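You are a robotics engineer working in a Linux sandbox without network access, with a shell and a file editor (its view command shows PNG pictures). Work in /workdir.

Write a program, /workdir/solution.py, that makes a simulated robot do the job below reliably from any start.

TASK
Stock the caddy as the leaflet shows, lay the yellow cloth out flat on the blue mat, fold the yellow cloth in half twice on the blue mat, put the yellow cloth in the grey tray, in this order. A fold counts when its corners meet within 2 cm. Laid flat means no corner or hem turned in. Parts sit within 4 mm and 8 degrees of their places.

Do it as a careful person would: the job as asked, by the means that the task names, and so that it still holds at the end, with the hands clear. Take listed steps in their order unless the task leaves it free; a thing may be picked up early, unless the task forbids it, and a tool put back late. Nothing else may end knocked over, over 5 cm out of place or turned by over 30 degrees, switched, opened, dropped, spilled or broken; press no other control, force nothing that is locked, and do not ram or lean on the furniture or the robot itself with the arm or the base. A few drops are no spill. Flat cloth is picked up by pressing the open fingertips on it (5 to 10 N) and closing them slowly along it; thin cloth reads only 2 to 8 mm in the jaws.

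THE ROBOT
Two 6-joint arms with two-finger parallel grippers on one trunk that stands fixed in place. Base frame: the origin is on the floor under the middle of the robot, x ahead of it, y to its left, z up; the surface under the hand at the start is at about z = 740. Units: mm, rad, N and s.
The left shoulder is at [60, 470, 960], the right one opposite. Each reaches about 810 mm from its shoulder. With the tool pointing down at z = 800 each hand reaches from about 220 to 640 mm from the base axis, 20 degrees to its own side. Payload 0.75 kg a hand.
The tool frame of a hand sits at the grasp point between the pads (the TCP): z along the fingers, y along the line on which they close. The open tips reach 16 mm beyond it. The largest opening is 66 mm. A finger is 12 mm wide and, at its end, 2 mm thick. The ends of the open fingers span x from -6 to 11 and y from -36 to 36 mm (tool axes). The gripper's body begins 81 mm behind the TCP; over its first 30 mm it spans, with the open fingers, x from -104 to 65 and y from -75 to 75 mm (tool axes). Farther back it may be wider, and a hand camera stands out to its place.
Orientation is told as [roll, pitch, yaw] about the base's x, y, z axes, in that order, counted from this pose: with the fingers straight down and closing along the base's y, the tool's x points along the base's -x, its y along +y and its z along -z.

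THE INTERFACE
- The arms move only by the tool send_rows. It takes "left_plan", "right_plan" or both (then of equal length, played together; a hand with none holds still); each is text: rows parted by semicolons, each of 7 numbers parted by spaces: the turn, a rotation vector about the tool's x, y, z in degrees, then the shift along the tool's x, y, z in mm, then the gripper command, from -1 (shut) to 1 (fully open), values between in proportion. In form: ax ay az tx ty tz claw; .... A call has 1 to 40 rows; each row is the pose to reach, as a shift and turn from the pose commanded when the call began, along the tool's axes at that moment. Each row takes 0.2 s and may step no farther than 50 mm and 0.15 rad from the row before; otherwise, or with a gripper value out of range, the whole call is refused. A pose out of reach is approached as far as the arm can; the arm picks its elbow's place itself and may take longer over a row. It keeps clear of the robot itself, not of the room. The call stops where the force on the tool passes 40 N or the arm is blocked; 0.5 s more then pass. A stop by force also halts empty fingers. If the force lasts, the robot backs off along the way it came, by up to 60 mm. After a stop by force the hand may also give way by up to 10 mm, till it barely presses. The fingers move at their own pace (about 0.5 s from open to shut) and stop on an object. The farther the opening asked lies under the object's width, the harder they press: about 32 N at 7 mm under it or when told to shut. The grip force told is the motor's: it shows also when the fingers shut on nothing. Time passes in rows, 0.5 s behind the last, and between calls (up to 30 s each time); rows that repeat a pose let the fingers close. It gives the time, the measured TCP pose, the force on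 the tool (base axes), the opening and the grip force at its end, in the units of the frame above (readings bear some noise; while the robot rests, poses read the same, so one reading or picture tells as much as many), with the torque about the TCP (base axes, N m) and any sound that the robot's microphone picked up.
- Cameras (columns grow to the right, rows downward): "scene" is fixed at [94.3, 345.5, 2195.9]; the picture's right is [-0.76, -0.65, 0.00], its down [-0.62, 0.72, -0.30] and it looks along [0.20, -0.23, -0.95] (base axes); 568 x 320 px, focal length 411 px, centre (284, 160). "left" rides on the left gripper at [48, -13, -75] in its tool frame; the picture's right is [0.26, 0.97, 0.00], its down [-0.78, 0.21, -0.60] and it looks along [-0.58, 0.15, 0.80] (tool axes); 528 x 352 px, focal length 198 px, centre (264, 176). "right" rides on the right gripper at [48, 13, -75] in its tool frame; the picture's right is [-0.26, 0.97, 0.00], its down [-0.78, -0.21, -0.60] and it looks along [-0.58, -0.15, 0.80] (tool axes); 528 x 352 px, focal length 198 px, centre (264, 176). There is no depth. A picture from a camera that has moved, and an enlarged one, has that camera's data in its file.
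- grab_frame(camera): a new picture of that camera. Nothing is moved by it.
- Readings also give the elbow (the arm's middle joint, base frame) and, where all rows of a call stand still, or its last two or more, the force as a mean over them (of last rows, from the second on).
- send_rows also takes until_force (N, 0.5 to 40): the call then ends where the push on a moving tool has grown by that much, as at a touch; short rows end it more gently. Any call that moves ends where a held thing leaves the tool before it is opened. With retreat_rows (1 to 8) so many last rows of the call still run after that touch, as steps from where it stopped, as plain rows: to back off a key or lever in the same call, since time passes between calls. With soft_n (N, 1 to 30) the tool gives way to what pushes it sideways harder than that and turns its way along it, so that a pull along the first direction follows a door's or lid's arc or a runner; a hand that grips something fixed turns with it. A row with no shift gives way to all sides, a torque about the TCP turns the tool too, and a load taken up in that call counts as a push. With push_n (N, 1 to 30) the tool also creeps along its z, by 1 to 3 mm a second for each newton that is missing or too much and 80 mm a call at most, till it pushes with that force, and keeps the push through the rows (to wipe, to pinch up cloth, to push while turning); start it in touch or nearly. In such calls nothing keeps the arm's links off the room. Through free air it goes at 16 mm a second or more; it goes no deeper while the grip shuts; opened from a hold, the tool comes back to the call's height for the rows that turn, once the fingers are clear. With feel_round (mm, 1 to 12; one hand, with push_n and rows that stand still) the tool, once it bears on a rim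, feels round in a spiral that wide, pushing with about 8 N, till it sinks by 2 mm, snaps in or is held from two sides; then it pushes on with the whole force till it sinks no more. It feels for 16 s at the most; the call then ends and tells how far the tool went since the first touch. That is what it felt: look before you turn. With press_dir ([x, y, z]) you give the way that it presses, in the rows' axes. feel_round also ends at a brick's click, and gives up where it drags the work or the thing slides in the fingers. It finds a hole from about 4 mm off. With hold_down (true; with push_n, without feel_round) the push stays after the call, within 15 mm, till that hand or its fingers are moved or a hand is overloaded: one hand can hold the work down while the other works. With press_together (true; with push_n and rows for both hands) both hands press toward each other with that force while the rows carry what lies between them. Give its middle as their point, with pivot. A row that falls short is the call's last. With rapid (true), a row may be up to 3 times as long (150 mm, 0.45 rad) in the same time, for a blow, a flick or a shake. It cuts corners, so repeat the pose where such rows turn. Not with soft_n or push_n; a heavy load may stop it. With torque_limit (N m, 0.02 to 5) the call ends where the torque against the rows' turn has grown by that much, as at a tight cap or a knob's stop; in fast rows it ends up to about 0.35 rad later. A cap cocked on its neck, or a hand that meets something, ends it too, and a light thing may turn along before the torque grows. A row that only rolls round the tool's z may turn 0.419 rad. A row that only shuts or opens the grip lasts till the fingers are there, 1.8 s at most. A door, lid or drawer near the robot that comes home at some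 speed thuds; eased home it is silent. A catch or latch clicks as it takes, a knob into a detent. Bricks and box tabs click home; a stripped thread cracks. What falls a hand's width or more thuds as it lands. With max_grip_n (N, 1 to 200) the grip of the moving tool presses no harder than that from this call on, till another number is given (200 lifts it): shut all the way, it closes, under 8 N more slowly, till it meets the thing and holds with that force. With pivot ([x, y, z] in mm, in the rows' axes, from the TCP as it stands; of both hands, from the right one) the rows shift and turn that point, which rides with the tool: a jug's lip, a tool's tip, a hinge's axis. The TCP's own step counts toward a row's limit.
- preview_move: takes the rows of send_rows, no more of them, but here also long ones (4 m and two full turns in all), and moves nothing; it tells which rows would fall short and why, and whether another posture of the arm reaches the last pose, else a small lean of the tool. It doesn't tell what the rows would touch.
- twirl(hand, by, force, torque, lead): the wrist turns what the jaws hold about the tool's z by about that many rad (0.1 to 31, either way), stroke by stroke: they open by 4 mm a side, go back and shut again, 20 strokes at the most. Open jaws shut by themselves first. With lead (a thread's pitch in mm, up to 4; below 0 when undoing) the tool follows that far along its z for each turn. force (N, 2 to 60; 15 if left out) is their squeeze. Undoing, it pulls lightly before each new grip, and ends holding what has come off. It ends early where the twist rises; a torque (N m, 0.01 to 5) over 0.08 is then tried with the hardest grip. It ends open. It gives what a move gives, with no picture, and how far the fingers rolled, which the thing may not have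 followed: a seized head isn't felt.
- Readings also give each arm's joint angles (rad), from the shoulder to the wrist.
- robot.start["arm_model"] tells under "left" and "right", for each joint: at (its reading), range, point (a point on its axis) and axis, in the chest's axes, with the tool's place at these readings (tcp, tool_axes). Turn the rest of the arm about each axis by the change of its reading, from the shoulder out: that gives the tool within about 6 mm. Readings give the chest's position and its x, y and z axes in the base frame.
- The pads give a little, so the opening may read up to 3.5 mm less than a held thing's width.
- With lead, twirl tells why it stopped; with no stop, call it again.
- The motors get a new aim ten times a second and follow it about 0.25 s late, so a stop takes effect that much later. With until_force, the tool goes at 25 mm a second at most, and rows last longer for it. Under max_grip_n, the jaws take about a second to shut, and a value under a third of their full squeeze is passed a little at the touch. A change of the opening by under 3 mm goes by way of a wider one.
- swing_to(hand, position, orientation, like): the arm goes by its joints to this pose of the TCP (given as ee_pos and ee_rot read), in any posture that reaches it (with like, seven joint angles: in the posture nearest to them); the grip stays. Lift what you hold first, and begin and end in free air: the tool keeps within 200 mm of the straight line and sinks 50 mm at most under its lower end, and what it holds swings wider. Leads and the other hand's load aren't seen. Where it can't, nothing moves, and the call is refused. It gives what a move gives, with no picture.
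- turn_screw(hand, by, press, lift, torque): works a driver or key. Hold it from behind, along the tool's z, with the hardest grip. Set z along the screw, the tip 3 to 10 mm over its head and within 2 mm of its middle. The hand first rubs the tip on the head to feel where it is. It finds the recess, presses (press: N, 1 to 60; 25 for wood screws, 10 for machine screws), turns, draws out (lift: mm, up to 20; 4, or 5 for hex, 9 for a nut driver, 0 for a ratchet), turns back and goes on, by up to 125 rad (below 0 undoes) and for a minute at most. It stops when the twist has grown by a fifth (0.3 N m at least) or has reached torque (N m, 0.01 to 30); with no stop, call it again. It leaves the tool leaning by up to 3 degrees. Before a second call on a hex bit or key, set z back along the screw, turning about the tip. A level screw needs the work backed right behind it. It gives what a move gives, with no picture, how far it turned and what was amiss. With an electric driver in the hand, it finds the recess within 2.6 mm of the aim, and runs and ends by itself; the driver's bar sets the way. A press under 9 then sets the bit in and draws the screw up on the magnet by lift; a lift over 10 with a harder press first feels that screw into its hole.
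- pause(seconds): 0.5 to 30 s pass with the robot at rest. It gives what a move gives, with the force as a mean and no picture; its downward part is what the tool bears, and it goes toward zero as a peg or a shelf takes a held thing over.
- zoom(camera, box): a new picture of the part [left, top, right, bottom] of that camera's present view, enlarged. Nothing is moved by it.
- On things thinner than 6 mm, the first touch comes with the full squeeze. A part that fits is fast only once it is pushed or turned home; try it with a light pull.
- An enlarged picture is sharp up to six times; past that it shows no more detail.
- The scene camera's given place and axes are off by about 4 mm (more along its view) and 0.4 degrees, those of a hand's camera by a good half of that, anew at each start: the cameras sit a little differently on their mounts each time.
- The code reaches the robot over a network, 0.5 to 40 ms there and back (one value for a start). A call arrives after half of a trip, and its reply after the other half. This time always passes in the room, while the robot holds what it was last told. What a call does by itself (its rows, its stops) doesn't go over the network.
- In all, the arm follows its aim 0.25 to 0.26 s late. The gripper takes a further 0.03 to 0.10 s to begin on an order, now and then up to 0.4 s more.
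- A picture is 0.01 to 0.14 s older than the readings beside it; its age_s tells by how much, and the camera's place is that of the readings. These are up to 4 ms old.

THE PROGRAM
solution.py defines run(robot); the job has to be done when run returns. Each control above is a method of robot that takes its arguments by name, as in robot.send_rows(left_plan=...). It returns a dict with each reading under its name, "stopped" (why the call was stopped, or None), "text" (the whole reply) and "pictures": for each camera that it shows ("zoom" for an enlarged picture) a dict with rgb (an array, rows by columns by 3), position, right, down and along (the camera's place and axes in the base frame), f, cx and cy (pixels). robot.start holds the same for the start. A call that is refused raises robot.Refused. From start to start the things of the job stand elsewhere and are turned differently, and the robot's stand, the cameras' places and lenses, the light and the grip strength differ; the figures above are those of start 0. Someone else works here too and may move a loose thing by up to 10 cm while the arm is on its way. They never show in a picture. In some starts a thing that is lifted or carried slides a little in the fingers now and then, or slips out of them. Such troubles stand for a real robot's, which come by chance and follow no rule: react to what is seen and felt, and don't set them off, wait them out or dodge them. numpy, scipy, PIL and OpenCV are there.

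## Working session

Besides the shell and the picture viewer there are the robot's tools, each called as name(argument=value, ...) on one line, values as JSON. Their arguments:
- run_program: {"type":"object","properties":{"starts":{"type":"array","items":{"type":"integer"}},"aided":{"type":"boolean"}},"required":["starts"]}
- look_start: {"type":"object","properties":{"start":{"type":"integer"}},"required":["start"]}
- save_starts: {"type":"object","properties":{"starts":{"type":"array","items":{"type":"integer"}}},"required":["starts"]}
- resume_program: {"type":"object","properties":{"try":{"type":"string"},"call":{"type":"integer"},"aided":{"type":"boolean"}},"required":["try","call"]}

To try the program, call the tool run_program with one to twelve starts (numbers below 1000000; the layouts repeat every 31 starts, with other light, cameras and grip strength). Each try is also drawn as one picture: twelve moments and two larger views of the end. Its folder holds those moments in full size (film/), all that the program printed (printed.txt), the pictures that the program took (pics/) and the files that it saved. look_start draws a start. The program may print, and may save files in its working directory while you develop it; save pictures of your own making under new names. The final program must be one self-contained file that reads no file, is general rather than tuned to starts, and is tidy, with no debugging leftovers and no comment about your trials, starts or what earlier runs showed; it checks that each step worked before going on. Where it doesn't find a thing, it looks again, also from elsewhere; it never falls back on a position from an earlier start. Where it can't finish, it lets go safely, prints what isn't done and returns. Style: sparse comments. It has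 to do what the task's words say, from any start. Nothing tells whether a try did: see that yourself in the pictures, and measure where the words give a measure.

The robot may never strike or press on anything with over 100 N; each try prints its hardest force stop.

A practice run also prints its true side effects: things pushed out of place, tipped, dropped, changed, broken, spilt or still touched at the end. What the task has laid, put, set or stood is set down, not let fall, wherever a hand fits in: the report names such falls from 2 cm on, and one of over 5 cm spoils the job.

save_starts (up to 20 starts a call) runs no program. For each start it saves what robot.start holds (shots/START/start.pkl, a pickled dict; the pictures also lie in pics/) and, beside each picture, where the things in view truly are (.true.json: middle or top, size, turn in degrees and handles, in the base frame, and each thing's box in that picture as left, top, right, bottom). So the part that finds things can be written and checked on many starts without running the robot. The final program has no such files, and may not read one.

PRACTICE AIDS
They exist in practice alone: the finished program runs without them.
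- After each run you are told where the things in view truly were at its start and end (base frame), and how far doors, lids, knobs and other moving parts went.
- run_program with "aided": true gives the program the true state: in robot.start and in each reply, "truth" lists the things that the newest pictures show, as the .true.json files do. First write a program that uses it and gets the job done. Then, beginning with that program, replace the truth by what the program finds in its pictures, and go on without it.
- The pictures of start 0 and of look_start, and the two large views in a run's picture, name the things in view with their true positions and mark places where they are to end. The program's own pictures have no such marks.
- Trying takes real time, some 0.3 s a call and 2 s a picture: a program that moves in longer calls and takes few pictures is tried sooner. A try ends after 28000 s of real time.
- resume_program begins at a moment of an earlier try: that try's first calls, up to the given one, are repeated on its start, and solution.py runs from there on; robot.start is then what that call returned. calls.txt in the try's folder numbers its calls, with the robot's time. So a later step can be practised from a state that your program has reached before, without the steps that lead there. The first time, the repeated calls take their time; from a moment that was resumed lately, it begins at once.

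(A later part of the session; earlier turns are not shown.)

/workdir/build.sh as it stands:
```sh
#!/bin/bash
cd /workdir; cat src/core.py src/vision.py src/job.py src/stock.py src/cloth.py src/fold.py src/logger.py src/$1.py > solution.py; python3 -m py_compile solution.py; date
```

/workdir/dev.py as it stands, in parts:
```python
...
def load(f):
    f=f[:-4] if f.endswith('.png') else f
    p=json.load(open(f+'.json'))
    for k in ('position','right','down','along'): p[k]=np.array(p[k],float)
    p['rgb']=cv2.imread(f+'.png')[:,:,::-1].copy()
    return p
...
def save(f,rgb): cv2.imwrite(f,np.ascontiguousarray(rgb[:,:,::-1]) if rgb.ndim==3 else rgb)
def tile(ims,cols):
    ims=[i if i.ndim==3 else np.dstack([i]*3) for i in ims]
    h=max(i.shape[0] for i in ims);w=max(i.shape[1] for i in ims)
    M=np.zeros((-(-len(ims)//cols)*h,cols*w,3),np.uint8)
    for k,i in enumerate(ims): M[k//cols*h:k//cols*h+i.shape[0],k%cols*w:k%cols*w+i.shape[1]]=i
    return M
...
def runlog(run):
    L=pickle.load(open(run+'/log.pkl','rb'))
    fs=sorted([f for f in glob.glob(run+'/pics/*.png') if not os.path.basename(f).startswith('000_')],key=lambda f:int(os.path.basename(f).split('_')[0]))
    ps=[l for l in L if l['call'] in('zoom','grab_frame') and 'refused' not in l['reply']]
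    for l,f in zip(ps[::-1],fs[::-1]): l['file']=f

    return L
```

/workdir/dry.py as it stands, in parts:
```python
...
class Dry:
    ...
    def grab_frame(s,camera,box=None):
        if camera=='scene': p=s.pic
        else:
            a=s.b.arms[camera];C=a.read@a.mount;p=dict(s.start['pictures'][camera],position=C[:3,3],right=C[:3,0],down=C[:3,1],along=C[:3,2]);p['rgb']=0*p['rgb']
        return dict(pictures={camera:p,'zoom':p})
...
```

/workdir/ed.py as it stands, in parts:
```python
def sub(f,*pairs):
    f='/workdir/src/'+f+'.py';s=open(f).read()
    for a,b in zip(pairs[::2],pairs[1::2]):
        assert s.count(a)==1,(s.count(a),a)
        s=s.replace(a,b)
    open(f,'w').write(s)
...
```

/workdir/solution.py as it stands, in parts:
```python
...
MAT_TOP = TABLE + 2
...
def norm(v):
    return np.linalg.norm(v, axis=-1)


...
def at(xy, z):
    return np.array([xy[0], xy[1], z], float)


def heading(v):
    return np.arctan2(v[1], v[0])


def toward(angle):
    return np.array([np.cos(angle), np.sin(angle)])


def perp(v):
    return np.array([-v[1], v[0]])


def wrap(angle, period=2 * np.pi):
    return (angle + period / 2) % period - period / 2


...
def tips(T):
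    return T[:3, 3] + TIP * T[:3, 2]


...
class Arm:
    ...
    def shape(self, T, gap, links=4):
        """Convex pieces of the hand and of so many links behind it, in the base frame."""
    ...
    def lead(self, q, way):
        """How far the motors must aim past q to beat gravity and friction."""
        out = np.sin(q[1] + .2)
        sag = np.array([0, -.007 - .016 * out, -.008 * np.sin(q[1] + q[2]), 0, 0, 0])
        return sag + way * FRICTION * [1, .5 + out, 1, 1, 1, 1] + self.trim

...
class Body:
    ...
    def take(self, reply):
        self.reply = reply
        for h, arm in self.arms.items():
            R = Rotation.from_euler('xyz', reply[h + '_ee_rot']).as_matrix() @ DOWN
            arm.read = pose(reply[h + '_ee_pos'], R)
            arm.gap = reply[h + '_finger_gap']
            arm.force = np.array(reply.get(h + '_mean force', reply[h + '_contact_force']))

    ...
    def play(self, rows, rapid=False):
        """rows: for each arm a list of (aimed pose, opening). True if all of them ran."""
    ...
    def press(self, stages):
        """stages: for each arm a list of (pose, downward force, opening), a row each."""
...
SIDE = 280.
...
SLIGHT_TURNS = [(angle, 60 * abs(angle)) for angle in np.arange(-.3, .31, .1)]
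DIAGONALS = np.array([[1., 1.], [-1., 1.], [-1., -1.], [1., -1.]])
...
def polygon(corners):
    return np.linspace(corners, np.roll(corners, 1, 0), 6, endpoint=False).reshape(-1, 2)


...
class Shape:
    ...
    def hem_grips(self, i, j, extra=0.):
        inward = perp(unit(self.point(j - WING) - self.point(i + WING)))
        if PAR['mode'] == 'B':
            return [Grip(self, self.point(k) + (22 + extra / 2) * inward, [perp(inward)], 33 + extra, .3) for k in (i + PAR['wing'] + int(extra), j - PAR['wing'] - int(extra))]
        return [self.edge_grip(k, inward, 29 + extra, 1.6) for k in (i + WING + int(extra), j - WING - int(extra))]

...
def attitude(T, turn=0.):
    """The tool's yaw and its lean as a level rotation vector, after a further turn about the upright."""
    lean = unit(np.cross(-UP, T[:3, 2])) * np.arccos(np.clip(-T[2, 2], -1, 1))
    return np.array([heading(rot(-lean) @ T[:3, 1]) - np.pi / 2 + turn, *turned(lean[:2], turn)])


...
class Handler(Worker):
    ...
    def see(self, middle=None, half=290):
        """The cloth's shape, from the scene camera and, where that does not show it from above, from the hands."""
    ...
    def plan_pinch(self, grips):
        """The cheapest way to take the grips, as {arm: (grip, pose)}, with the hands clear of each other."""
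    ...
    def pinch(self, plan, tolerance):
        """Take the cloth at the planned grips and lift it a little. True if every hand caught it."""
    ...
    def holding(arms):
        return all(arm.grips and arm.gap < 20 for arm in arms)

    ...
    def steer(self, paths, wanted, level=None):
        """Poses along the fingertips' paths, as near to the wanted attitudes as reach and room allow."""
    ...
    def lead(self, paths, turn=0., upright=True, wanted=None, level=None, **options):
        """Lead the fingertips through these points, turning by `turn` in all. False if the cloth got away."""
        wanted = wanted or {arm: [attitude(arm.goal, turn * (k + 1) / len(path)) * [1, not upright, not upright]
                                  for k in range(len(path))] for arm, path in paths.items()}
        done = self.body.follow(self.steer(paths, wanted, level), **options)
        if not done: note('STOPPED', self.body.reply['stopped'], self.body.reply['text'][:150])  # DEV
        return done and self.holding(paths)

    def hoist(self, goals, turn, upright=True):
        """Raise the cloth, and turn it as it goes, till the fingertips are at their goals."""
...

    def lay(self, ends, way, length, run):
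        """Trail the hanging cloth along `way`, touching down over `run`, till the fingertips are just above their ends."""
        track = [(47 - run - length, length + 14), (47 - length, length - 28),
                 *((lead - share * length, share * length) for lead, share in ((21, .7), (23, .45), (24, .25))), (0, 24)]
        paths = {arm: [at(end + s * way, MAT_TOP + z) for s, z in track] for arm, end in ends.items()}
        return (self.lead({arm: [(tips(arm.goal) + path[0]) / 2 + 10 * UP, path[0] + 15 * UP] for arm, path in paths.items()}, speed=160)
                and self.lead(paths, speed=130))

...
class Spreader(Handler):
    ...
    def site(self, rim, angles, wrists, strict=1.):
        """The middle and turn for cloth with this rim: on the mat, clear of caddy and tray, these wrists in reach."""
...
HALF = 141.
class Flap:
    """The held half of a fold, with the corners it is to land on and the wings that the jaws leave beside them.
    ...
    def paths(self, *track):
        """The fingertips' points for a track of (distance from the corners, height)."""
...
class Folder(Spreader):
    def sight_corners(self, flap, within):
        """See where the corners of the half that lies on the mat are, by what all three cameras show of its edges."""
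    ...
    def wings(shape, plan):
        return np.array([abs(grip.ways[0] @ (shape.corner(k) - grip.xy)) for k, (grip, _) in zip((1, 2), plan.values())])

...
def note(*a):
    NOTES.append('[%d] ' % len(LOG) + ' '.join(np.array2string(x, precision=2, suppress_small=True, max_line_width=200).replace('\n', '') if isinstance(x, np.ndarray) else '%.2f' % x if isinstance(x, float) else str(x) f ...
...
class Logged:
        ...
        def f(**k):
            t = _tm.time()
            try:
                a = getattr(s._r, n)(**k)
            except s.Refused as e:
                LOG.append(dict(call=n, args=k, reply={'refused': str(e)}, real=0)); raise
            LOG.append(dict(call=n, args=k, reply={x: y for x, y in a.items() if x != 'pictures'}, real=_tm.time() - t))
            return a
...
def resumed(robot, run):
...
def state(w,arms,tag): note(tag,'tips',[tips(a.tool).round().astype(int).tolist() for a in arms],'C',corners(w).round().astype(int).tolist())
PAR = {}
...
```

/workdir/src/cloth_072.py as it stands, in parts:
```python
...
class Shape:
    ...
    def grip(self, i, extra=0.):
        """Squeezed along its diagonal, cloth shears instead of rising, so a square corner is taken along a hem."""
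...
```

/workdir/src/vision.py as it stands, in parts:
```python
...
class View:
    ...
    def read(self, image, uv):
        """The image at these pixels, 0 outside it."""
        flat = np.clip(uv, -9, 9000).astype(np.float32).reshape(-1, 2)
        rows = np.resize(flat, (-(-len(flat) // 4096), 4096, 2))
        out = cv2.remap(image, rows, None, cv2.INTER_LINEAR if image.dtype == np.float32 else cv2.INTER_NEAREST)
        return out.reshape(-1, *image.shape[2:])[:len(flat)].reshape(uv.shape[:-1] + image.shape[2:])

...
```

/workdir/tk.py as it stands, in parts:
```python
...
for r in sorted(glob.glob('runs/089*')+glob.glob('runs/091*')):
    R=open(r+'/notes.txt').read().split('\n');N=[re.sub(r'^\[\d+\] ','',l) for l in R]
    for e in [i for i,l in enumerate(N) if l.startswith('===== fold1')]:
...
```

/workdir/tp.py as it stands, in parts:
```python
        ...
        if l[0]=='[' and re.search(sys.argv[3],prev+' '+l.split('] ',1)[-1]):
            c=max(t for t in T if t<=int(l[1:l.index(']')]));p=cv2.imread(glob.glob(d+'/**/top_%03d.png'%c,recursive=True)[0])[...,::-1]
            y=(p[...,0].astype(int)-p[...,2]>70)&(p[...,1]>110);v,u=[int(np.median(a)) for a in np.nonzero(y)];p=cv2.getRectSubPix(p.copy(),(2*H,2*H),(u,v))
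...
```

```bash
cd /workdir && cat > md.py <<'E'
from dev import *
import sys,re
ims=[]
for a in sys.argv[1:]:
    r,c=a.split(':');d='runs/'+r.replace('_','_start');c=int(c);L=runlog(d)
    ks=[int(l[1:l.index(']')]) for l in open(d+'/notes.txt') if '] corners' in l and c-45<int(l[1:l.index(']')])<=c][-2:]
    k=ks[0];p=cv2.imread(glob.glob(d+'/**/top_%03d.png'%k,recursive=True)[0])[...,::-1]
    ims.append(np.hstack([cv2.resize(p,(300,300))]+[cv2.resize(load(L[k-j]['file'])['rgb'],(450,300)) for j in (2,1)]))
save('v/a.png',tile(ims,1))
E
python md.py 091_129:300 091_135:720 091_130:391 091_131:386
```

```text
(no output)
```

View /workdir/v/a.png

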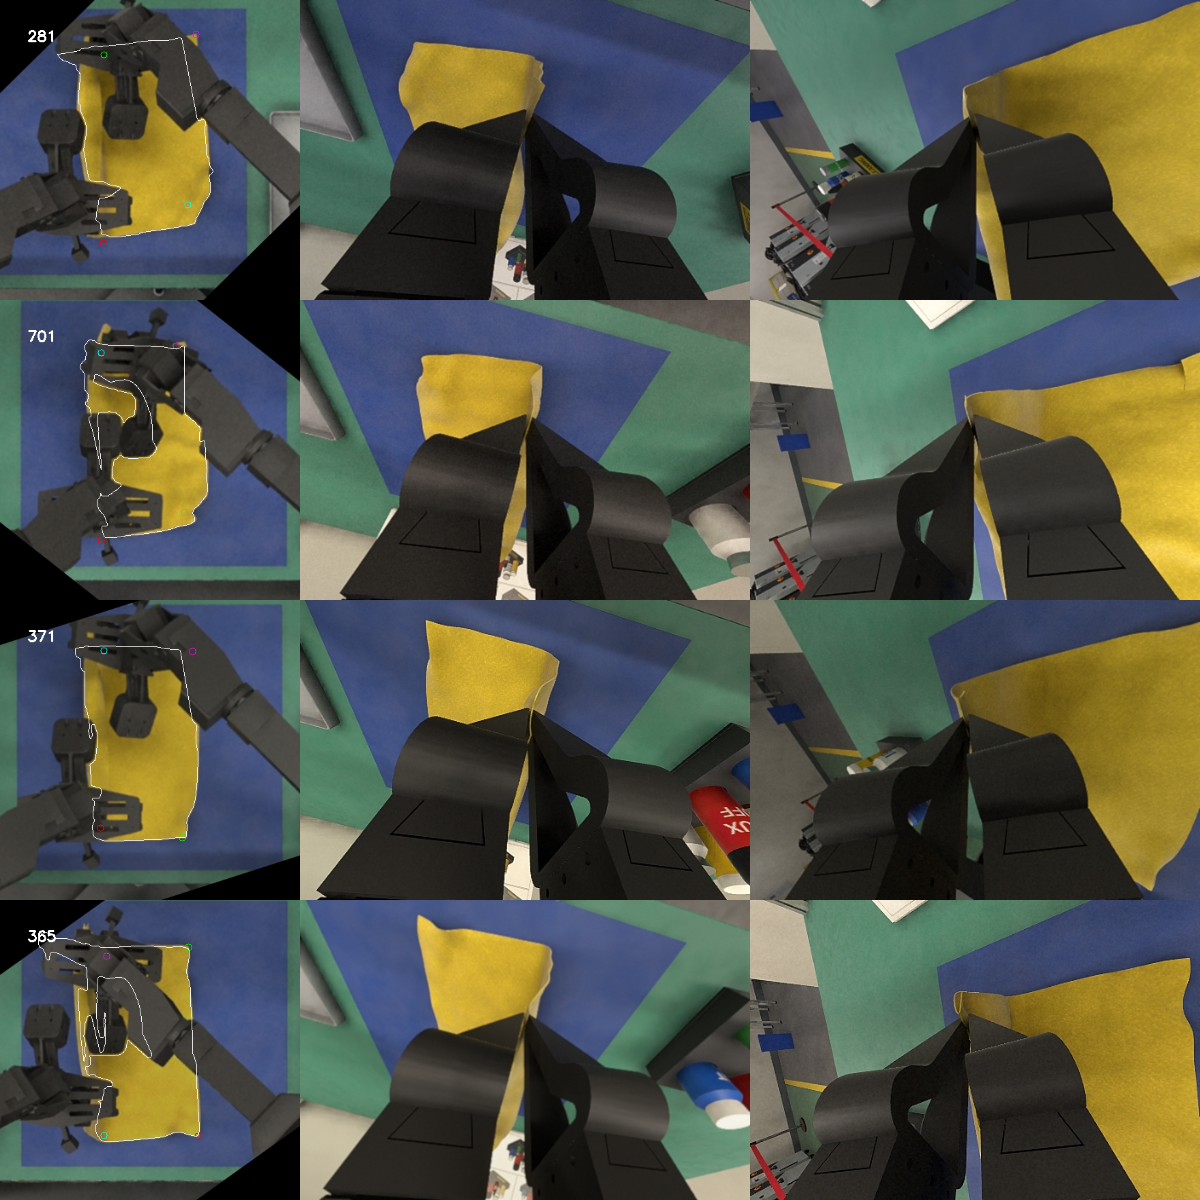

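```bash
cd /workdir; cat > sk.py <<'E'
import sys,glob,re,numpy as np
nm=np.linalg.norm
def S(l): return np.array(eval(l.split('tips')[1].split('C')[0])),np.array(eval(l.split(' C ')[1]))
def CL(l): return np.array([int(x) for x in re.findall(r'-?\d+',l.split(']]')[0])]).reshape(4,3)
st=[];db={};op=[]
for r in sorted(glob.glob('runs/089*')+glob.glob('runs/090*')+glob.glob('runs/091*')):
    N=[re.sub(r'^\[\d+\] ','',l) for l in open(r+'/notes.txt').read().split('\n')];do=''
    for e,l in enumerate(N):
        if l.startswith('DO'): do=l[3:]
        if l.startswith('===== flat '): do='fold'
        if l.startswith('DO stroke'):
            c=[CL(x) for x in N[:e] if x.startswith('cloth')][-2:]
            for k in range(4):
                if nm(c[0][k]-c[1][k])>4 and c[0][k,2]>745: st.append('%d:%d>%d(%d)'%(k,c[0][k,2]-742,c[1][k,2]-742,nm((c[0][k]-c[1][k])[:2])))
        if l.startswith('let go') and do.startswith('hem') and '091' in r:
            s=[S(x) for x in N[e:e+8] if ' tips ' in x][:3]
            if len(s)==3:
              for p in s[0][0]:
                k=nm(s[0][1]-p,axis=1).argmin();db.setdefault(do,[]).append('>'.join('%d'%(x[1][k,2]-742) for x in s))
        if l.startswith('flaw'):
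            v=[float(x) for x in re.findall(r'-?[\d.]+',l)];c=[x for x in N[:e] if x.startswith('cloth')][-1]
            if v[0]<40: op.append((c.split(']]')[1].split()[0],v[0],max(v[5:9])))
print(' '.join(sorted(st)))
for k,v in db.items(): print(k,' '.join(v))
print(op[:25])
E
python sk.py; for d in runs/088*; do echo $d; grep -a ' tips ' $d/notes.txt | cut -c1-200 | tail -9; done | head -40
```

```text
0:12>8(8) 0:13>12(4) 0:15>11(7) 0:15>12(7) 0:16>12(11) 0:16>13(7) 0:6>6(5) 0:8>8(5) 1:11>20(8) 1:12>10(5) 1:12>11(10) 1:12>16(14) 1:13>10(7) 1:13>17(13) 1:14>11(12) 1:14>13(13) 1:14>13(5) 1:14>17(14) 1:14>7(5) 1:15>13(13) 1:15>16(10) 1:15>9(3) 1:16>8(32) 1:17>10(15) 1:20>19(8) 1:20>20(5) 1:23>8(15) 1:26>22(13) 1:4>4(5) 1:6>8(4) 1:8>5(10) 1:8>9(5) 2:11>8(7) 2:12>12(4) 2:12>12(5) 2:16>13(3) 2:16>13(5) 2:21>15(17) 2:7>9(15) 2:9>9(5) 3:11>16(7) 3:11>17(5) 3:11>17(6) 3:12>15(6) 3:12>18(7) 3:13>10(5) 3:13>11(6) 3:14>13(11) 3:14>18(11) 3:14>19(14) 3:14>21(29) 3:15>18(23) 3:16>15(10) 3:20>1(12) 3:20>19(17) 3:20>20(11) 3:21>20(13) 3:29>19(8) 3:6>18(16) 3:9>9(11)
hemE 6>3>1 3>4>4 9>6>3 15>12>3 1>1>1 2>4>3 7>6>6 25>21>21 14>14>14 2>2>2 12>11>8 1>1>2 16>21>10 1>1>1 1>1>1 1>1>1 1>1>1 1>1>1 2>2>1 11>11>11 23>21>12 1>1>1 5>3>2 4>1>1
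hemB 7>6>6 0>1>1 9>8>8 1>1>1 1>1>1 1>1>1 1>1>1 1>1>1 4>1>1 1>1>1 5>6>7 6>5>5 1>1>1 15>15>15 11>9>7 1>1>4 1>1>1 8>2>2 7>8>7 7>8>8 14>17>16 1>1>1 1>1>1 9>9>9 11>9>9 1>1>1 7>7>7 3>1>1 4>1>1 1>1>1 1>1>1 14>14>12 1>1>1 19>13>12
hemFA 1>1>1 11>11>10 14>14>14 15>15>12 1>1>1 1>1>2 6>3>3 9>6>7 1>1>2 25>24>23 2>2>2 22>22>16 2>2>2 23>10>8 15>15>15 14>13>13 39>38>31 5>14>13 5>6>6 17>17>17 23>15>1 1>1>1 22>22>22 4>5>6 20>20>20 4>4>2 24>24>24 11>11>9 16>16>15 18>18>17 10>8>8 13>13>12 9>9>9 16>16>16 15>15>15 7>7>6 3>3>2 1>1>1 12>15>18 26>25>24 20>19>15 18>18>12 2>2>4 16>12>10 3>4>4 25>19>19
hemA 33>27>23 2>2>2 5>3>1 1>1>1 10>10>13 5>2>1 1>1>1 1>1>1 5>5>4 1>1>1 2>1>1 16>16>16 6>7>2 15>16>15 4>3>3 3>4>3
[('0.89', 14.7, 19.0), ('0.95', 1.86, 13.0), ('0.98', -2.64, 10.0), ('0.97', -1.9, 7.0), ('0.90', 13.07, 10.0), ('0.97', -1.33, 10.0), ('0.97', -0.1, 5.0), ('0.94', 3.69, 8.0), ('0.96', 1.29, 8.0), ('0.96', 0.7, 6.0), ('0.82', 32.0, 12.0), ('0.87', 20.4, 10.0), ('0.96', -0.8, 7.0), ('0.81', 32.99, 8.0), ('0.97', -0.79, 14.0), ('0.97', -1.06, 7.0), ('0.89', 19.77, 5.0), ('0.99', -0.74, 7.0), ('0.95', 2.08, 8.0), ('0.94', 2.8, 7.0), ('0.87', 18.58, 20.0), ('0.94', 10.84, 18.0), ('0.94', 10.29, 17.0), ('0.94', 11.29, 6.0), ('0.84', 28.98, 14.0)]
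runs/088_start75
[19] dabbed tips [[486, -166, 796]] C [[553, -124, 743], [555, -122, 743], [291, -112, 748], [280, -115, 745]]
[27] up tips [[314, -96, 766]] C [[548, -119, 743], [550, -117, 743], [311, -98, 783], [312, -102, 776]]
[29] top tips [[439, -96, 863]] C [[548, -119, 743], [550, -117, 743], [435, -99, 879], [436, -103, 872]]
[32] end tips [[535, -95, 766]] C [[549, -119, 743], [551, -116, 743], [532, -98, 783], [533, -101, 775]]
[34] open tips [[555, -112, 766]] C [[549, -119, 743], [551, -118, 743], [573, -116, 753], [561, -108, 753]]
[43] dab tips [[550, -105, 741]] C [[548, -120, 742], [550, -118, 742], [571, -121, 743], [560, -114, 744]]
[47] dabbed tips [[504, -159, 797]] C [[547, -120, 743], [550, -119, 743], [572, -120, 749], [562, -113, 749]]
[50] dab tips [[553, -89, 742]] C [[547, -120, 742], [549, -119, 743], [571, -121, 750], [562, -115, 748]]
[54] dabbed tips [[505, -159, 796]] C [[543, -123, 743], [546, -122, 743], [568, -124, 749], [559, -116, 749]]
```

```bash
cd /workdir; cat src/core.py; grep -an '=====' runs/091_start125/notes.txt | cut -c1-60
```

```text
"""Stock the cleaning caddy, then spread, fold and tray the yellow cloth."""
import contextlib
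import functools
import itertools
import re

import cv2
import numpy as np
from scipy.spatial import cKDTree
from scipy.spatial.transform import Rotation

HANDS = ('left', 'right')
UP = np.array([0., 0., 1.])
TABLE = 740.
MAT_TOP = TABLE + 2
OPEN = 66.
TIP = 16.


class Failed(Exception):
    pass


# ---------------------------------------------------------------- geometry

def norm(v):
    return np.linalg.norm(v, axis=-1)


def unit(v):
    v = np.asarray(v, float)
    return v / (norm(v)[..., None] + 1e-12)


def at(xy, z):
    return np.array([xy[0], xy[1], z], float)


def heading(v):
    return np.arctan2(v[1], v[0])


def toward(angle):
    return np.array([np.cos(angle), np.sin(angle)])


def perp(v):
    return np.array([-v[1], v[0]])


def wrap(angle, period=2 * np.pi):
    return (angle + period / 2) % period - period / 2


def rot(x, y=None, z=None):
    return cv2.Rodrigues(np.array(x if y is None else [x, y, z], float))[0]


def rotvec(R):
    return Rotation.from_matrix(R).as_rotvec()


def pose(p=(0, 0, 0), R=np.eye(3)):
    T = np.eye(4)
    T[:3, :3], T[:3, 3] = R, p
    return T


def nudge(x):
    return pose(x[:3], rot(x[3:6]))


def inv(T):
    return pose(-T[:3, :3].T @ T[:3, 3], T[:3, :3].T)


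def apply(T, X):
    return np.asarray(X, float) @ T[:3, :3].T + T[:3, 3]


def shifted(T, d):
    return pose(T[:3, 3] + d, T[:3, :3])


def drawn_back(T, distance):
    return shifted(T, -distance * T[:3, 2])


def blend(A, B, t):
    turn = rotvec(A[:3, :3].T @ B[:3, :3])
    return pose(A[:3, 3] + t * (B[:3, 3] - A[:3, 3]), A[:3, :3] @ rot(t * turn))


def resampled(poses, count):
    places = np.arange(1, count) * (len(poses) - 1) / count
    return [blend(poses[int(t)], poses[int(t) + 1], t % 1) for t in places] + poses[-1:]


def leaning(p, yaw, lean):
    """Tool at p, its jaws closing level and across yaw, its fingers leaning toward yaw."""
    return pose(p, rot(0, 0, yaw) @ rot(0, -lean, 0) @ DOWN)


def tips(T):
    return T[:3, 3] + TIP * T[:3, 2]


def camera_pose(picture):
    axes = np.array([picture['right'], picture['down'], picture['along']]).T
    return pose(picture['position'], Rotation.from_matrix(axes).as_matrix())


# ---------------------------------------------------------------- arms

UPPER = np.array([59.55, 0., 300.])
FORE = 300.
WRIST = 199.8
FLANGE = np.array([[0., 0., 1.], [0., 1., 0.], [-1., 0., 0.]])
DOWN = np.diag([-1., 1., -1.])
REACH = 590.
STIFFNESS = np.array([43., 265., 227., 78., 37., 10.])
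FRICTION = np.array([.002, .011, .008, .001, .003, .001])


def block(low, high, counts):
    """Points through a solid between two rectangles, each given as (z, x0, x1, y0, y1)."""
    u, v, w = (g.ravel() for g in np.meshgrid(*[np.linspace(0, 1, n) for n in counts]))
    z, x0, x1, y0, y1 = np.outer(low, 1 - w) + np.outer(high, w)
    return np.c_[x0 + u * (x1 - x0), y0 + v * (y1 - y0), z]


@functools.lru_cache(None)
def hand_shape(side, gap):
    """Convex pieces of a hand in its tool frame; the first two are the fingers' ends."""
    g, cam = gap / 2, -13 if side == 'left' else 13
    end = block((TIP, -6, 6, g, g + 2), (-45, -29, 29, g + 5, g + 27), (4, 2, 7))
    root = block((-45, -29, 29, g + 5, g + 27), (-72, -24, 24, g + 5, g + 28), (4, 2, 3))
    return [end, end * [1, -1, 1], root, root * [1, -1, 1],
            block((-72, -22, 22, -75, 75), (-97, -22, 22, -75, 75), (4, 11, 2)),
            block((-73, 22, 66, cam - 11, cam + 11), (-96, 22, 66, cam - 11, cam + 11), (4, 3, 2)),
            block((-103, -105, -28, -24, 24), (-148, -105, -28, -24, 24), (6, 4, 3)),
            block((-97, -30, 30, -28, 28), (-225, -30, 30, -32, 32), (3, 3, 6))]


class Arm:
    """Kinematics of one arm, as its motors read it and as it truly stands."""

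    def __init__(self, side, model, chest):
        self.side = side
        self.shoulder = np.array(model['point'][1]) + np.round(chest)
        self.limits = np.delete(np.array(model['range']), 2, 0)
        self.error = np.zeros(21)
        self.mount = None
        self.read = self.aim = self.goal = None
        self.gap = self.opening = OPEN
        self.way = np.zeros(6)
        self.trim = np.zeros(6)
        self.adrift = False

    def elbow(self, q):
        return self.shoulder + rot(0, 0, q[0]) @ rot(0, q[1], 0) @ UPPER

    def forward(self, q):
        R = rot(0, 0, q[0]) @ rot(0, q[1], 0)
        p = self.shoulder + R @ UPPER
        R = R @ rot(0, q[2] - np.pi / 2, 0) @ rot(q[3], 0, 0)
        p = p + R[:, 0] * FORE
        R = R @ rot(0, q[4], 0) @ rot(q[5], 0, 0)
        return pose(p + R[:, 0] * WRIST, R @ FLANGE)

    def joints(self, T):
        w = T[:3, 3] - WRIST * T[:3, 2] - self.shoulder
        upper = norm(UPPER)
        d = np.clip(norm(w), 50, upper + FORE - 1)
        slope = np.arctan2(norm(w[:2]), w[2])
        a = slope - np.arccos((upper ** 2 + d * d - FORE ** 2) / (2 * upper * d))
        b = slope + np.arccos((FORE ** 2 + d * d - upper ** 2) / (2 * FORE * d))
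        a -= np.arctan2(UPPER[0], UPPER[2])
        M = (rot(0, 0, heading(w)) @ rot(0, b - np.pi / 2, 0)).T @ T[:3, :3] @ FLANGE.T
        return np.array([heading(w), a, b - a, np.arctan2(M[1, 0], -M[2, 0]),
                         np.arccos(np.clip(M[0, 0], -1, 1)), np.arctan2(M[0, 1], M[0, 2])])

    def reaches(self, T):
        q, spare = self.joints(T), [.15, .08, .15, .15, .15, .15]
        return (norm(T[:3, 3] - WRIST * T[:3, 2] - self.shoulder) < REACH + 3 and q[4] > .15 and abs(q[3]) < 1.9
                and (q > self.limits[:, 0] + spare).all() and (q < self.limits[:, 1] - spare).all())

    def true_pose(self, q, error=None):
        e = self.error if error is None else error
        base = pose(self.shoulder) @ nudge(e[6:12]) @ pose(-self.shoulder)
        bend = e[12:15] * np.sin([q[1] + .2, q[1] + q[2], q[1] + q[2] + q[4]])
        return base @ self.forward(q + e[:6] + [0, bend[0], bend[1], 0, bend[2], 0])

    def camera_on_tool(self, error=None):
        e = self.error if error is None else error
        return self.mount @ nudge(e[15:21])

    def joints_for(self, T):
        guess = T
        for _ in range(4):
            q = self.joints(guess)
            guess = self.forward(q) @ inv(self.true_pose(q)) @ T
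        return self.joints(guess)

    @property
    def q(self):
        return self.joints(self.read)

    @property
    def tool(self):
        return self.true_pose(self.q)

    def shape(self, T, gap, links=4):
        """Convex pieces of the hand and of so many links behind it, in the base frame."""
        q = self.joints(T)
        pieces = [apply(T, piece) for piece in hand_shape(self.side, round(gap))]
        chain = [T[:3, 3] - WRIST * T[:3, 2], self.elbow(q),
                 self.shoulder + rot(0, 0, q[0]) @ rot(0, q[1], 0) @ (UPPER * UP),
                 self.shoulder, at(self.shoulder, TABLE + 60)]
        for a, b, r in zip(chain, chain[1:], (32, 45, 35, 75)[:links]):
            along, across = unit(b - a), at(perp(toward(q[0])), 0)
            frame = pose(a, np.c_[np.cross(across, along), across, along])
            pieces.append(apply(frame, block((-20, -r, r, -r - 14, r + 14),
                                             (norm(b - a) + 20, -r, r, -r - 14, r + 14), (2, 3, 7))))
        return pieces

    def lead(self, q, way):
        """How far the motors must aim past q to beat gravity and friction."""
        out = np.sin(q[1] + .2)
        sag = np.array([0, -.007 - .016 * out, -.008 * np.sin(q[1] + q[2]), 0, 0, 0])
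        return sag + way * FRICTION * [1, .5 + out, 1, 1, 1, 1] + self.trim

    def bend_for(self, q, force):
        """How far the motors must aim past q for the fingertips to press down with this force."""
        rise = np.array([tips(self.forward(q + d))[2] for d in np.eye(6) * 1e-3]) - tips(self.forward(q))[2]
        return -force * rise / STIFFNESS

    def aim_for(self, q, before, force=0.):
        self.way = np.clip(self.way + (q - before) / .003, -1, 1)
        return self.forward(q + self.lead(q, self.way) + (self.bend_for(q, force) if force else 0))

    @property
    def grips(self):
        return self.gap > self.opening + .5

    def bearing(self, p):
        return heading(np.asarray(p)[:2] - self.shoulder[:2])

    def pointing(self, p, yaw=None, lean=0., length=WRIST):
        """Tool at p, fingers down, leaning outward by at least `lean` and as far as reach needs."""
        b = self.bearing(p)
        R = rot(0, 0, b if yaw is None else yaw) @ DOWN
        axis = at(-perp(toward(b)), 0)
        while lean < 1.2 and norm(p - length * (rot(lean * axis) @ R)[:, 2] - self.shoulder) > REACH:
            lean += .01
        return pose(p, rot(lean * axis) @ R)

    def tips_at(self, p, yaw=None, lean=0.):
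        """As pointing, for the point between the fingertips."""
        T = self.pointing(p, yaw, lean, WRIST + TIP)
        return shifted(T, -TIP * T[:3, 2])

    def route(self, A, B):
        """A straight way from A to B on which the wrist stays within its range."""
        qa, qb = self.joints(A), self.joints(B)
        n = int(max(norm(B[:3, 3] - A[:3, 3]) / 40, abs(qb - qa).max() / .22)) + 1
        return [self.within_reach(pose(blend(A, B, t)[:3, 3], self.forward(qa + t * (qb - qa))[:3, :3]))
                for t in np.arange(1, n) / n] + [B]

    def within_reach(self, T):
        w = T[:3, 3] - WRIST * T[:3, 2] - self.shoulder
        return shifted(T, -unit(w * [1, 1, 0]) * max(0, norm(w) - REACH))


class Body:
    """The robot's controls in terms of true tool poses."""

    def __init__(self, robot):
        self.robot = robot
        start = robot.start
        self.arms = {h: Arm(h, start['arm_model'][h], start['chest position']) for h in HANDS}
        self.left, self.right = self.arms['left'], self.arms['right']
        self.take(start)
        for arm in self.arms.values():
            arm.aim = arm.goal = arm.read
            arm.mount = inv(arm.read) @ camera_pose(start['pictures'][arm.side])

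    def take(self, reply):
        self.reply = reply
        for h, arm in self.arms.items():
            R = Rotation.from_euler('xyz', reply[h + '_ee_rot']).as_matrix() @ DOWN
            arm.read = pose(reply[h + '_ee_pos'], R)
            arm.gap = reply[h + '_finger_gap']
            arm.force = np.array(reply.get(h + '_mean force', reply[h + '_contact_force']))

    def swing(self, arm, T):
        """Go by the joints, which also tells anew what pose is commanded."""
        q = arm.joints_for(T)
        arm.way = np.sign(q - arm.q)
        arm.trim[:] = 0
        aim = arm.forward(q + arm.lead(q, arm.way))
        sign = -1 if arm.side == 'left' else 1
        self.take(self.robot.swing_to(
            hand=arm.side, position=aim[:3, 3].tolist(),
            orientation=Rotation.from_matrix(aim[:3, :3] @ DOWN).as_euler('xyz').tolist(),
            like=np.insert(q * [sign, 1, 1, sign, 1, sign], 2, 0).tolist()))
        arm.aim, arm.goal, arm.adrift = aim, T, False

    def play(self, rows, rapid=False):
        """rows: for each arm a list of (aimed pose, opening). True if all of them ran."""
        gripping = [arm for arm in rows if arm.grips and rows[arm][-1][1] <= arm.opening]
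        while all(rows.values()):
            rows, plans = self.within_limits(rows, 3 if rapid else 1), {'rapid': True} if rapid else {}
            for arm, steps in rows.items():
                lines = []
                for T, opening in steps[:40]:
                    D = inv(arm.aim) @ T
                    numbers = [*np.degrees(rotvec(D[:3, :3])), *D[:3, 3], 2 * opening / OPEN - 1]
                    lines.append(' '.join('%.3f' % v for v in numbers))
                plans[arm.side + '_plan'] = '; '.join(lines)
            self.take(self.robot.send_rows(**plans))
            slip = re.search(r'row (\d+).*left the tool', self.reply['stopped'] or '')
            done = int(slip[1]) if slip else 40
            for arm, steps in rows.items():
                arm.aim, arm.opening = steps[:done][-1]
                if self.reply['stopped'] or arm.side + ' hand out of reach' in self.reply['text']:
                    arm.aim, arm.adrift = arm.read, True
            short = max(map(float, re.findall(r'short by ([\d.]+) mm', self.reply['text'])), default=0)
            if short > 25 or self.reply['stopped'] and not (slip and all(arm.grips for arm in gripping)):
                for arm in rows:
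                    arm.goal = arm.tool
                return False
            rows = {arm: steps[done:] for arm, steps in rows.items()}
        return True

    def follow(self, paths, speed=150., opening=None, rest=0):
        """Lead the arms together through their lists of poses."""
        count = max(len(path) for path in paths.values())
        paths = {arm: resampled([arm.goal, *path], count) for arm, path in paths.items()}
        rows = {arm: [] for arm in paths}
        last = {arm: (arm.goal, arm.q) for arm in paths}
        for k in range(count):
            moves = [inv(last[arm][0]) @ path[k] for arm, path in paths.items()]
            n = max(max(norm(D[:3, 3]) / (.2 * speed), norm(rotvec(D[:3, :3])) / .12) for D in moves)
            n = max(1, int(np.ceil(n)))
            for arm, path in paths.items():
                begin, before = last[arm]
                for i in range(1, n + 1):
                    q = arm.joints_for(blend(begin, path[k], i / n))
                    rows[arm].append(arm.aim_for(q, before))
                    before = q
                last[arm] = path[k], before
        for arm, aims in rows.items():
            arm.goal = paths[arm][-1]
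            rows[arm] = [(T, arm.opening if opening is None else opening) for T in aims + aims[-1:] * rest]
        return self.play(rows)

    @staticmethod
    def within_limits(rows, scale):
        fine = {arm: [(arm.aim, arm.opening)] for arm in rows}
        for row in zip(*rows.values()):
            steps = [inv(fine[arm][-1][0]) @ T for arm, (T, _) in zip(rows, row)]
            n = 1 + int(max(max(norm(D[:3, 3]) / 49, norm(rotvec(D[:3, :3])) / .145) for D in steps) / scale)
            for arm, (T, opening) in zip(rows, row):
                begin = fine[arm][-1][0]
                fine[arm] += [(blend(begin, T, i / n), opening) for i in range(1, n + 1)]
        return {arm: steps[1:] for arm, steps in fine.items()}

    def move(self, arm, *poses, **options):
        return self.follow({arm: poses}, **options)

    def correct(self, *arms, share=1.):
        """From now on, make up for what these arms, free in the air, miss their goals by."""
        for arm in arms:
            arm.trim = np.clip(arm.trim + share * (arm.joints_for(arm.goal) - arm.q), -.04, .04)

    def jaws(self, arms, opening, steps=1, sink=0.):
        """Open or shut in even steps; rows that also move the hand keep an even pace."""
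        shares = np.arange(1, steps + 1) / steps
        return self.play({arm: [(shifted(arm.aim, -sink * t * UP), arm.opening + t * (opening - arm.opening))
                                for t in [*shares, 1]] for arm in arms})

    def press(self, stages):
        """stages: for each arm a list of (pose, downward force, opening), a row each."""
        rows = {arm: [] for arm in stages}
        for arm, steps in stages.items():
            before = arm.joints_for(arm.goal)
            for arm.goal, force, opening in steps:
                q = arm.joints_for(arm.goal)
                rows[arm].append((arm.aim_for(q, before, force), opening))
                before = q
        return self.play(rows)
252:[219] ===== flatten 248.40
332:[315] ===== flat 3d [274. 274. 268. 276.] xy [273. 274. 
357:[345] ===== fold1 3d [256.  24. 253.  41.] xy [256.  23.
358:[349] ===== flatten 553.20
481:[500] ===== flat 3d [274. 275. 284. 276.] xy [273. 275. 
506:[530] ===== fold1 3d [255.  28. 261.  37.] xy [255.  27.
507:[534] ===== flatten 1015.60
```

```bash
cd /workdir && python - <<'E'
from ed import *
sub('core','def press(self, stages):','def press(self, stages, rapid=False):','''                before = q
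        return self.play(rows)
''','''                before = q
        return self.play(rows, rapid)
''')
sub('cloth','''    def lay(self, ends''','''    def whisk(self, paths):
        """Lead the fingertips through these points, one every fifth of a second."""
        ways = self.steer(paths, {arm: [attitude(arm.goal)] * len(path) for arm, path in paths.items()})
        return self.body.press({arm: [(T, 0, 0) for T in way] for arm, way in ways.items()}, True) and self.holding(paths)

    def lay(self, ends''')
E
cat ed.py; cat > src/exp27.py <<'E'
BASE=dict(rounds=10,lag1=0,lag2=4,mode='E',wing=21,modes='E')
def hang(f,shape):
    plan = f.plan_pinch(shape.hem_grips(*shape.ends[1:3], 0))
    assert f.pinch(plan, 15)
    state(f.world, plan, 'up')
    middle, angle = f.site(polygon(DIAGONALS * [HALF, SIDE + 20] / 2), [(np.pi / 2 + a, c) for a, c in SLIGHT_TURNS], [[(-40, 175), (50, -120)], [(70, -130), (-50, 185)]])
    away = toward(angle)
    corners = [middle - HALF / 2 * away + s * SIDE / 2 * perp(away) for s in (1, -1)]
    flap = Flap(f.arms, corners, f.wings(shape, plan) + [3, -3], away, .5)
    turn = wrap(heading(perp(away)) - heading(np.subtract(*(grip.xy for grip, _ in plan.values()))))
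    assert f.hoist(dict.fromkeys(plan, at(middle - 40 * away, MAT_TOP + 290)), turn)
    return flap
def lows(f,flap):
    C=corners(f.world);t=np.array([tips(a.tool) for a in f.arms]);low=sorted(np.argsort(C[:,2])[:2],key=lambda k:norm(C[k]-t[0]));return C[low],t
def trial(f,flap,tag,track,look=True):
    L=252
    f.lead(flap.paths((track[0][0]+30,200),(track[0][0],L+35)),speed=160);f.lead(flap.paths((track[0][0],L+track[0][1])),speed=100,rest=5)
    C0,_=lows(f,flap);t0=f.body.reply['time_s'];c0=_tm.process_time()
    ok=f.whisk(flap.paths(*((s,L+z) for s,z in track[1:])));dt=f.body.reply['time_s']-t0-(_tm.process_time()-c0)
    C1,_=lows(f,flap)
    f.lead(flap.paths((170,128),(HALF,111)),speed=100)
    C,t=lows(f,flap);on=lambda C:((C[:,:2]-flap.corners)@flap.away).round()
    note('TRIAL',tag,ok,'dt',dt,'hang',(C0[:,2]-742).round(),'landed',on(C1),'end',on(C),'z',(C[:,2]-742).round(),'len',int(norm(C[0]-C[1])),'x',((C[:,:2]-flap.corners)@perp(flap.away)).round())
    if look: f.sight_corners(flap,0)
@logged
def run(robot):
    PAR.update(BASE);b,w,_=resumed(robot,'091_start125');f=Folder(b,w);s=f.see();flap=hang(f,s)
    f.lead(flap.paths((80,290)),rest=10)
    f.whisk(flap.paths((30,290),(-20,290),(30,290),(80,290)));t0=b.reply['time_s']
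    for i in range(14):
        b.take(robot.grab_frame(camera='scene'));C,t=lows(f,flap);note('swing',b.reply['time_s']-t0,((C-t)[:,:2]@flap.away).round(),(C-t)[:,2].round());_tm.sleep(.07)
    trial(f,flap,'slow',[(-17,12),(1,2),(19,-8),(37,-18),(55,-28),(70,-41),(83,-54),(97,-67),(110,-80),(135,-100)])
    trial(f,flap,'F2',[(80,20),(30,20),(-20,20),(30,-70),(80,-125),(120,-125)])
    trial(f,flap,'F3',[(-20,20),(30,20),(80,20),(30,20),(-20,20),(30,-70),(80,-125),(120,-125)])
    trial(f,flap,'F3early',[(-20,20),(30,20),(80,20),(30,20),(-20,-10),(30,-125),(80,-135),(120,-125)])
    trial(f,flap,'F3late',[(-20,20),(30,20),(80,20),(30,20),(-20,20),(30,-20),(80,-125),(120,-125)])
E
./build.sh exp27; python -m py_compile solution.py
```

```text
def sub(f,*pairs):
    f='/workdir/src/'+f+'.py';s=open(f).read()
    for a,b in zip(pairs[::2],pairs[1::2]):
        assert s.count(a)==1,(s.count(a),a)
        s=s.replace(a,b)
    open(f,'w').write(s)
def redef(f,name,new):
    """replace the def/class that begins with `name` (with its indent)"""
    f='/workdir/src/'+f+'.py';L=open(f).read().split('\n')
    k=[i for i,l in enumerate(L) if l.startswith(name)];assert len(k)==1,(name,k)
    i=k[0];ind=len(name)-len(name.lstrip());j=i+1
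    while j<len(L) and (not L[j].strip() or len(L[j])-len(L[j].lstrip())>ind): j+=1
    while not L[j-1].strip(): j-=1
    L[i:j]=new.strip('\n').split('\n') if new else []
    open(f,'w').write('\n'.join(L))
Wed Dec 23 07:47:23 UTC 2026
```

resume_program(try="091_start125", call=315, aided=true)

```text
start 125: the program ran to its end; ended at 507 s after 17 calls; force stops 0; side effects: clean cloth is still touched; picture: runs/092_start125/film.png
truly, at the start (base frame, mm): cleaning caddy middle [369.0, 323.0, 757.0], turned -94.0 degrees; alcohol dispenser middle [740.0, 273.0, 789.0], turned 45.0 degrees; flux remover can middle [587.0, 228.0, 802.0], turned 25.0 degrees; lacquer bottle middle [573.0, 460.0, 786.0], turned -50.0 degrees; swab tube middle [653.0, 276.0, 792.0], turned 6.0 degrees; flux bottle middle [327.0, 96.0, 792.0], turned 149.0 degrees; solder tube middle [531.0, 203.0, 780.0], turned 97.0 degrees; yellow cloth middle [639.0, -377.0, 756.0], its own corners [[586.0, -391.0, 740.0], [625.0, -458.0, 751.0], [759.0, -335.0, 741.0], [601.0, -328.0, 741.0]], 28% lying open; blue mat top [475.0, -40.0, 742.0], turned -90.0 degrees; clean tray top [408.0, -375.0, 744.0], turned -90.0 degrees; grey tray middle [408.0, -375.0, 750.0], turned -90.0 degrees
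truly, at the end (base frame, mm): cleaning caddy middle [369.0, 323.0, 757.0], turned -94.0 degrees; alcohol dispenser middle [399.0, 382.0, 794.0], turned -58.0 degrees; flux remover can middle [397.0, 315.0, 807.0], turned -36.0 degrees; lacquer bottle middle [393.0, 255.0, 791.0], turned 39.0 degrees; swab tube middle [337.0, 386.0, 797.0], turned 7.0 degrees; flux bottle middle [335.0, 318.0, 795.0], turned -155.0 degrees; solder tube middle [331.0, 260.0, 785.0], turned 119.0 degrees; yellow cloth middle [444.0, -15.0, 924.0], its own corners [[303.0, -32.0, 794.0], [320.0, -36.0, 1033.0], [586.0, -30.0, 1040.0], [573.0, 1.0, 791.0]], 12% lying open; blue mat top [475.0, -40.0, 742.0], turned -90.0 degrees; clean tray top [408.0, -375.0, 744.0], turned -90.0 degrees; leaflet middle [835.0, -23.0, 873.0], turned -91.0 degrees
KeyError: 'left_ee_rot'
```

```bash
cd /workdir; python - <<'E'
import pickle
L=pickle.load(open('runs/092_start125/log.pkl','rb'))
print(L[-1]['reply'].keys(),L[-2]['reply']['text'][:300],L[-2]['reply']['time_s']-L[-3]['reply']['time_s'],L[-1]['real'],L[-2]['real'])
E
sed -i "s/b.take(robot.grab_frame(camera='scene'));/r=robot.grab_frame(camera='scene');/; s/note('swing',b.reply\['time_s'\]-t0/note('swing',r.get('time_s',0)-t0/" src/exp27.py; ./build.sh exp27
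```

```text
dict_keys(['stopped', 'text', 'taken', 'truth']) time_s: 506.6
left_ee_pos: [344.0, -18.6, 1044.0]
left_ee_rot: [-0.377, -0.23, 0.019]
left_contact_force: [2.6, -7.2, 1.1]
left_wrist_torque: [-0.14, -0.01, -0.01]
left_finger_gap: 2.0
left_gripper_force: 10.9
left_joint angles: [1.047, 0.436, 0.0, 1.073, -0.007, 1.192, 1.023]
left_elbow: [150.1, 31 1.8000000000000114 0.5298082828521729 3.8178184032440186
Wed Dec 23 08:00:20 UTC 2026
```

resume_program(try="091_start125", call=315, aided=true)

```text
start 125: the program ran to its end; ended at 558 s after 65 calls; force stops 0; side effects: clean cloth is still touched; picture: runs/093_start125/film.png
truly, at the start (base frame, mm): cleaning caddy middle [369.0, 323.0, 757.0], turned -94.0 degrees; alcohol dispenser middle [740.0, 273.0, 789.0], turned 45.0 degrees; flux remover can middle [587.0, 228.0, 802.0], turned 25.0 degrees; lacquer bottle middle [573.0, 460.0, 786.0], turned -50.0 degrees; swab tube middle [653.0, 276.0, 792.0], turned 6.0 degrees; flux bottle middle [327.0, 96.0, 792.0], turned 149.0 degrees; solder tube middle [531.0, 203.0, 780.0], turned 97.0 degrees; yellow cloth middle [639.0, -377.0, 756.0], its own corners [[586.0, -391.0, 740.0], [625.0, -458.0, 751.0], [759.0, -335.0, 741.0], [601.0, -328.0, 741.0]], 28% lying open; blue mat top [475.0, -40.0, 742.0], turned -90.0 degrees; clean tray top [408.0, -375.0, 744.0], turned -90.0 degrees; grey tray middle [408.0, -375.0, 750.0], turned -90.0 degrees
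truly, at the end (base frame, mm): cleaning caddy middle [369.0, 323.0, 757.0], turned -94.0 degrees; alcohol dispenser middle [399.0, 382.0, 794.0], turned -58.0 degrees; flux remover can middle [397.0, 315.0, 807.0], turned -36.0 degrees; lacquer bottle middle [393.0, 255.0, 791.0], turned 39.0 degrees; swab tube middle [337.0, 386.0, 797.0], turned 7.0 degrees; flux bottle middle [335.0, 318.0, 795.0], turned -155.0 degrees; solder tube middle [331.0, 260.0, 785.0], turned 119.0 degrees; yellow cloth middle [456.0, -2.0, 778.0], its own corners [[319.0, -65.0, 743.0], [324.0, 21.0, 841.0], [592.0, 25.0, 860.0], [605.0, -61.0, 743.0]], 45% lying open; blue mat top [475.0, -40.0, 742.0], turned -90.0 degrees; clean tray top [408.0, -375.0, 744.0], turned -90.0 degrees; leaflet middle [835.0, -23.0, 873.0], turned -91.0 degrees; grey tray middle [408.0, -375.0, 750.0], turned -90.0 degrees
```

```bash
cd /workdir; grep -aE 'swing|TRIAL| up |Error|real' runs/093*/notes.txt
```

```text
[13] up tips [[312, 116, 766], [292, -110, 763]] C [[559, 142, 743], [314, 137, 754], [293, -128, 762], [541, -133, 761]]
[17] swing -512.00 [ 8. 37.] [-254. -239.]
[18] swing -512.00 [40. 63.] [-252. -233.]
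[19] swing -512.00 [51. 71.] [-251. -231.]
[20] swing -512.00 [47. 62.] [-251. -233.]
[21] swing -512.00 [37. 42.] [-253. -237.]
[22] swing -512.00 [14. 12.] [-255. -244.]
[23] swing -512.00 [-14. -10.] [-255. -243.]
[24] swing -512.00 [-36. -22.] [-252. -241.]
[25] swing -512.00 [-49. -27.] [-250. -241.]
[26] swing -512.00 [-53. -21.] [-249. -241.]
[27] swing -512.00 [-41.  -4.] [-252. -241.]
[28] swing -512.00 [-22.  11.] [-255. -241.]
[29] swing -512.00 [-6. 22.] [-256. -240.]
[30] swing -512.00 [ 9. 28.] [-256. -240.]
[34] TRIAL slow True dt 2.39 hang [11. 21.] landed [-1. 33.] end [ 1. 35.] z [12.  1.] len 253 x [-4. 25.]
[41] TRIAL F2 True dt 1.58 hang [20. 39.] landed [54. 30.] end [100.  73.] z [ 1. 14.] len 277 x [-5. -1.]
[48] TRIAL F3 True dt 2.19 hang [17. 33.] landed [39. 15.] end [42. 44.] z [1. 1.] len 286 x [ -8. -14.]
[55] TRIAL F3early True dt 1.96 hang [18. 34.] landed [78. 56.] end [82. 72.] z [ 1. 11.] len 278 x [-4. -2.]
[62] TRIAL F3late True dt 2.03 hang [12. 31.] landed [13. -3.] end [45. 50.] z [1. 1.] len 286 x [ -8. -14.]
[65] real 179.22 cpu 10.44
```

```bash
cd /workdir && cat > md2.py <<'E'
from dev import *
import sys,re
ims=[];S=int(sys.argv[2])
for d in sorted(glob.glob('runs/'+sys.argv[1]+'*')):
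  L=runlog(d)
  for k in [int(l[1:l.index(']')]) for l in open(d+'/notes.txt') if '] corners' in l]:
    p=cv2.imread(glob.glob(d+'/**/top_%03d.png'%k,recursive=True)[0])[...,::-1]
    ims.append(np.vstack([cv2.resize(p,(S,S))]+[cv2.resize(load(L[k-2]['file'])['rgb'][:200,100:400],(S,S*2//3)),cv2.resize(load(L[k-1]['file'])['rgb'],(S,S*2//3))]))
save('v/a.png',tile(ims,int(sys.argv[3])))
E
python md2.py 093 280 5
```

```text
(no output)
```

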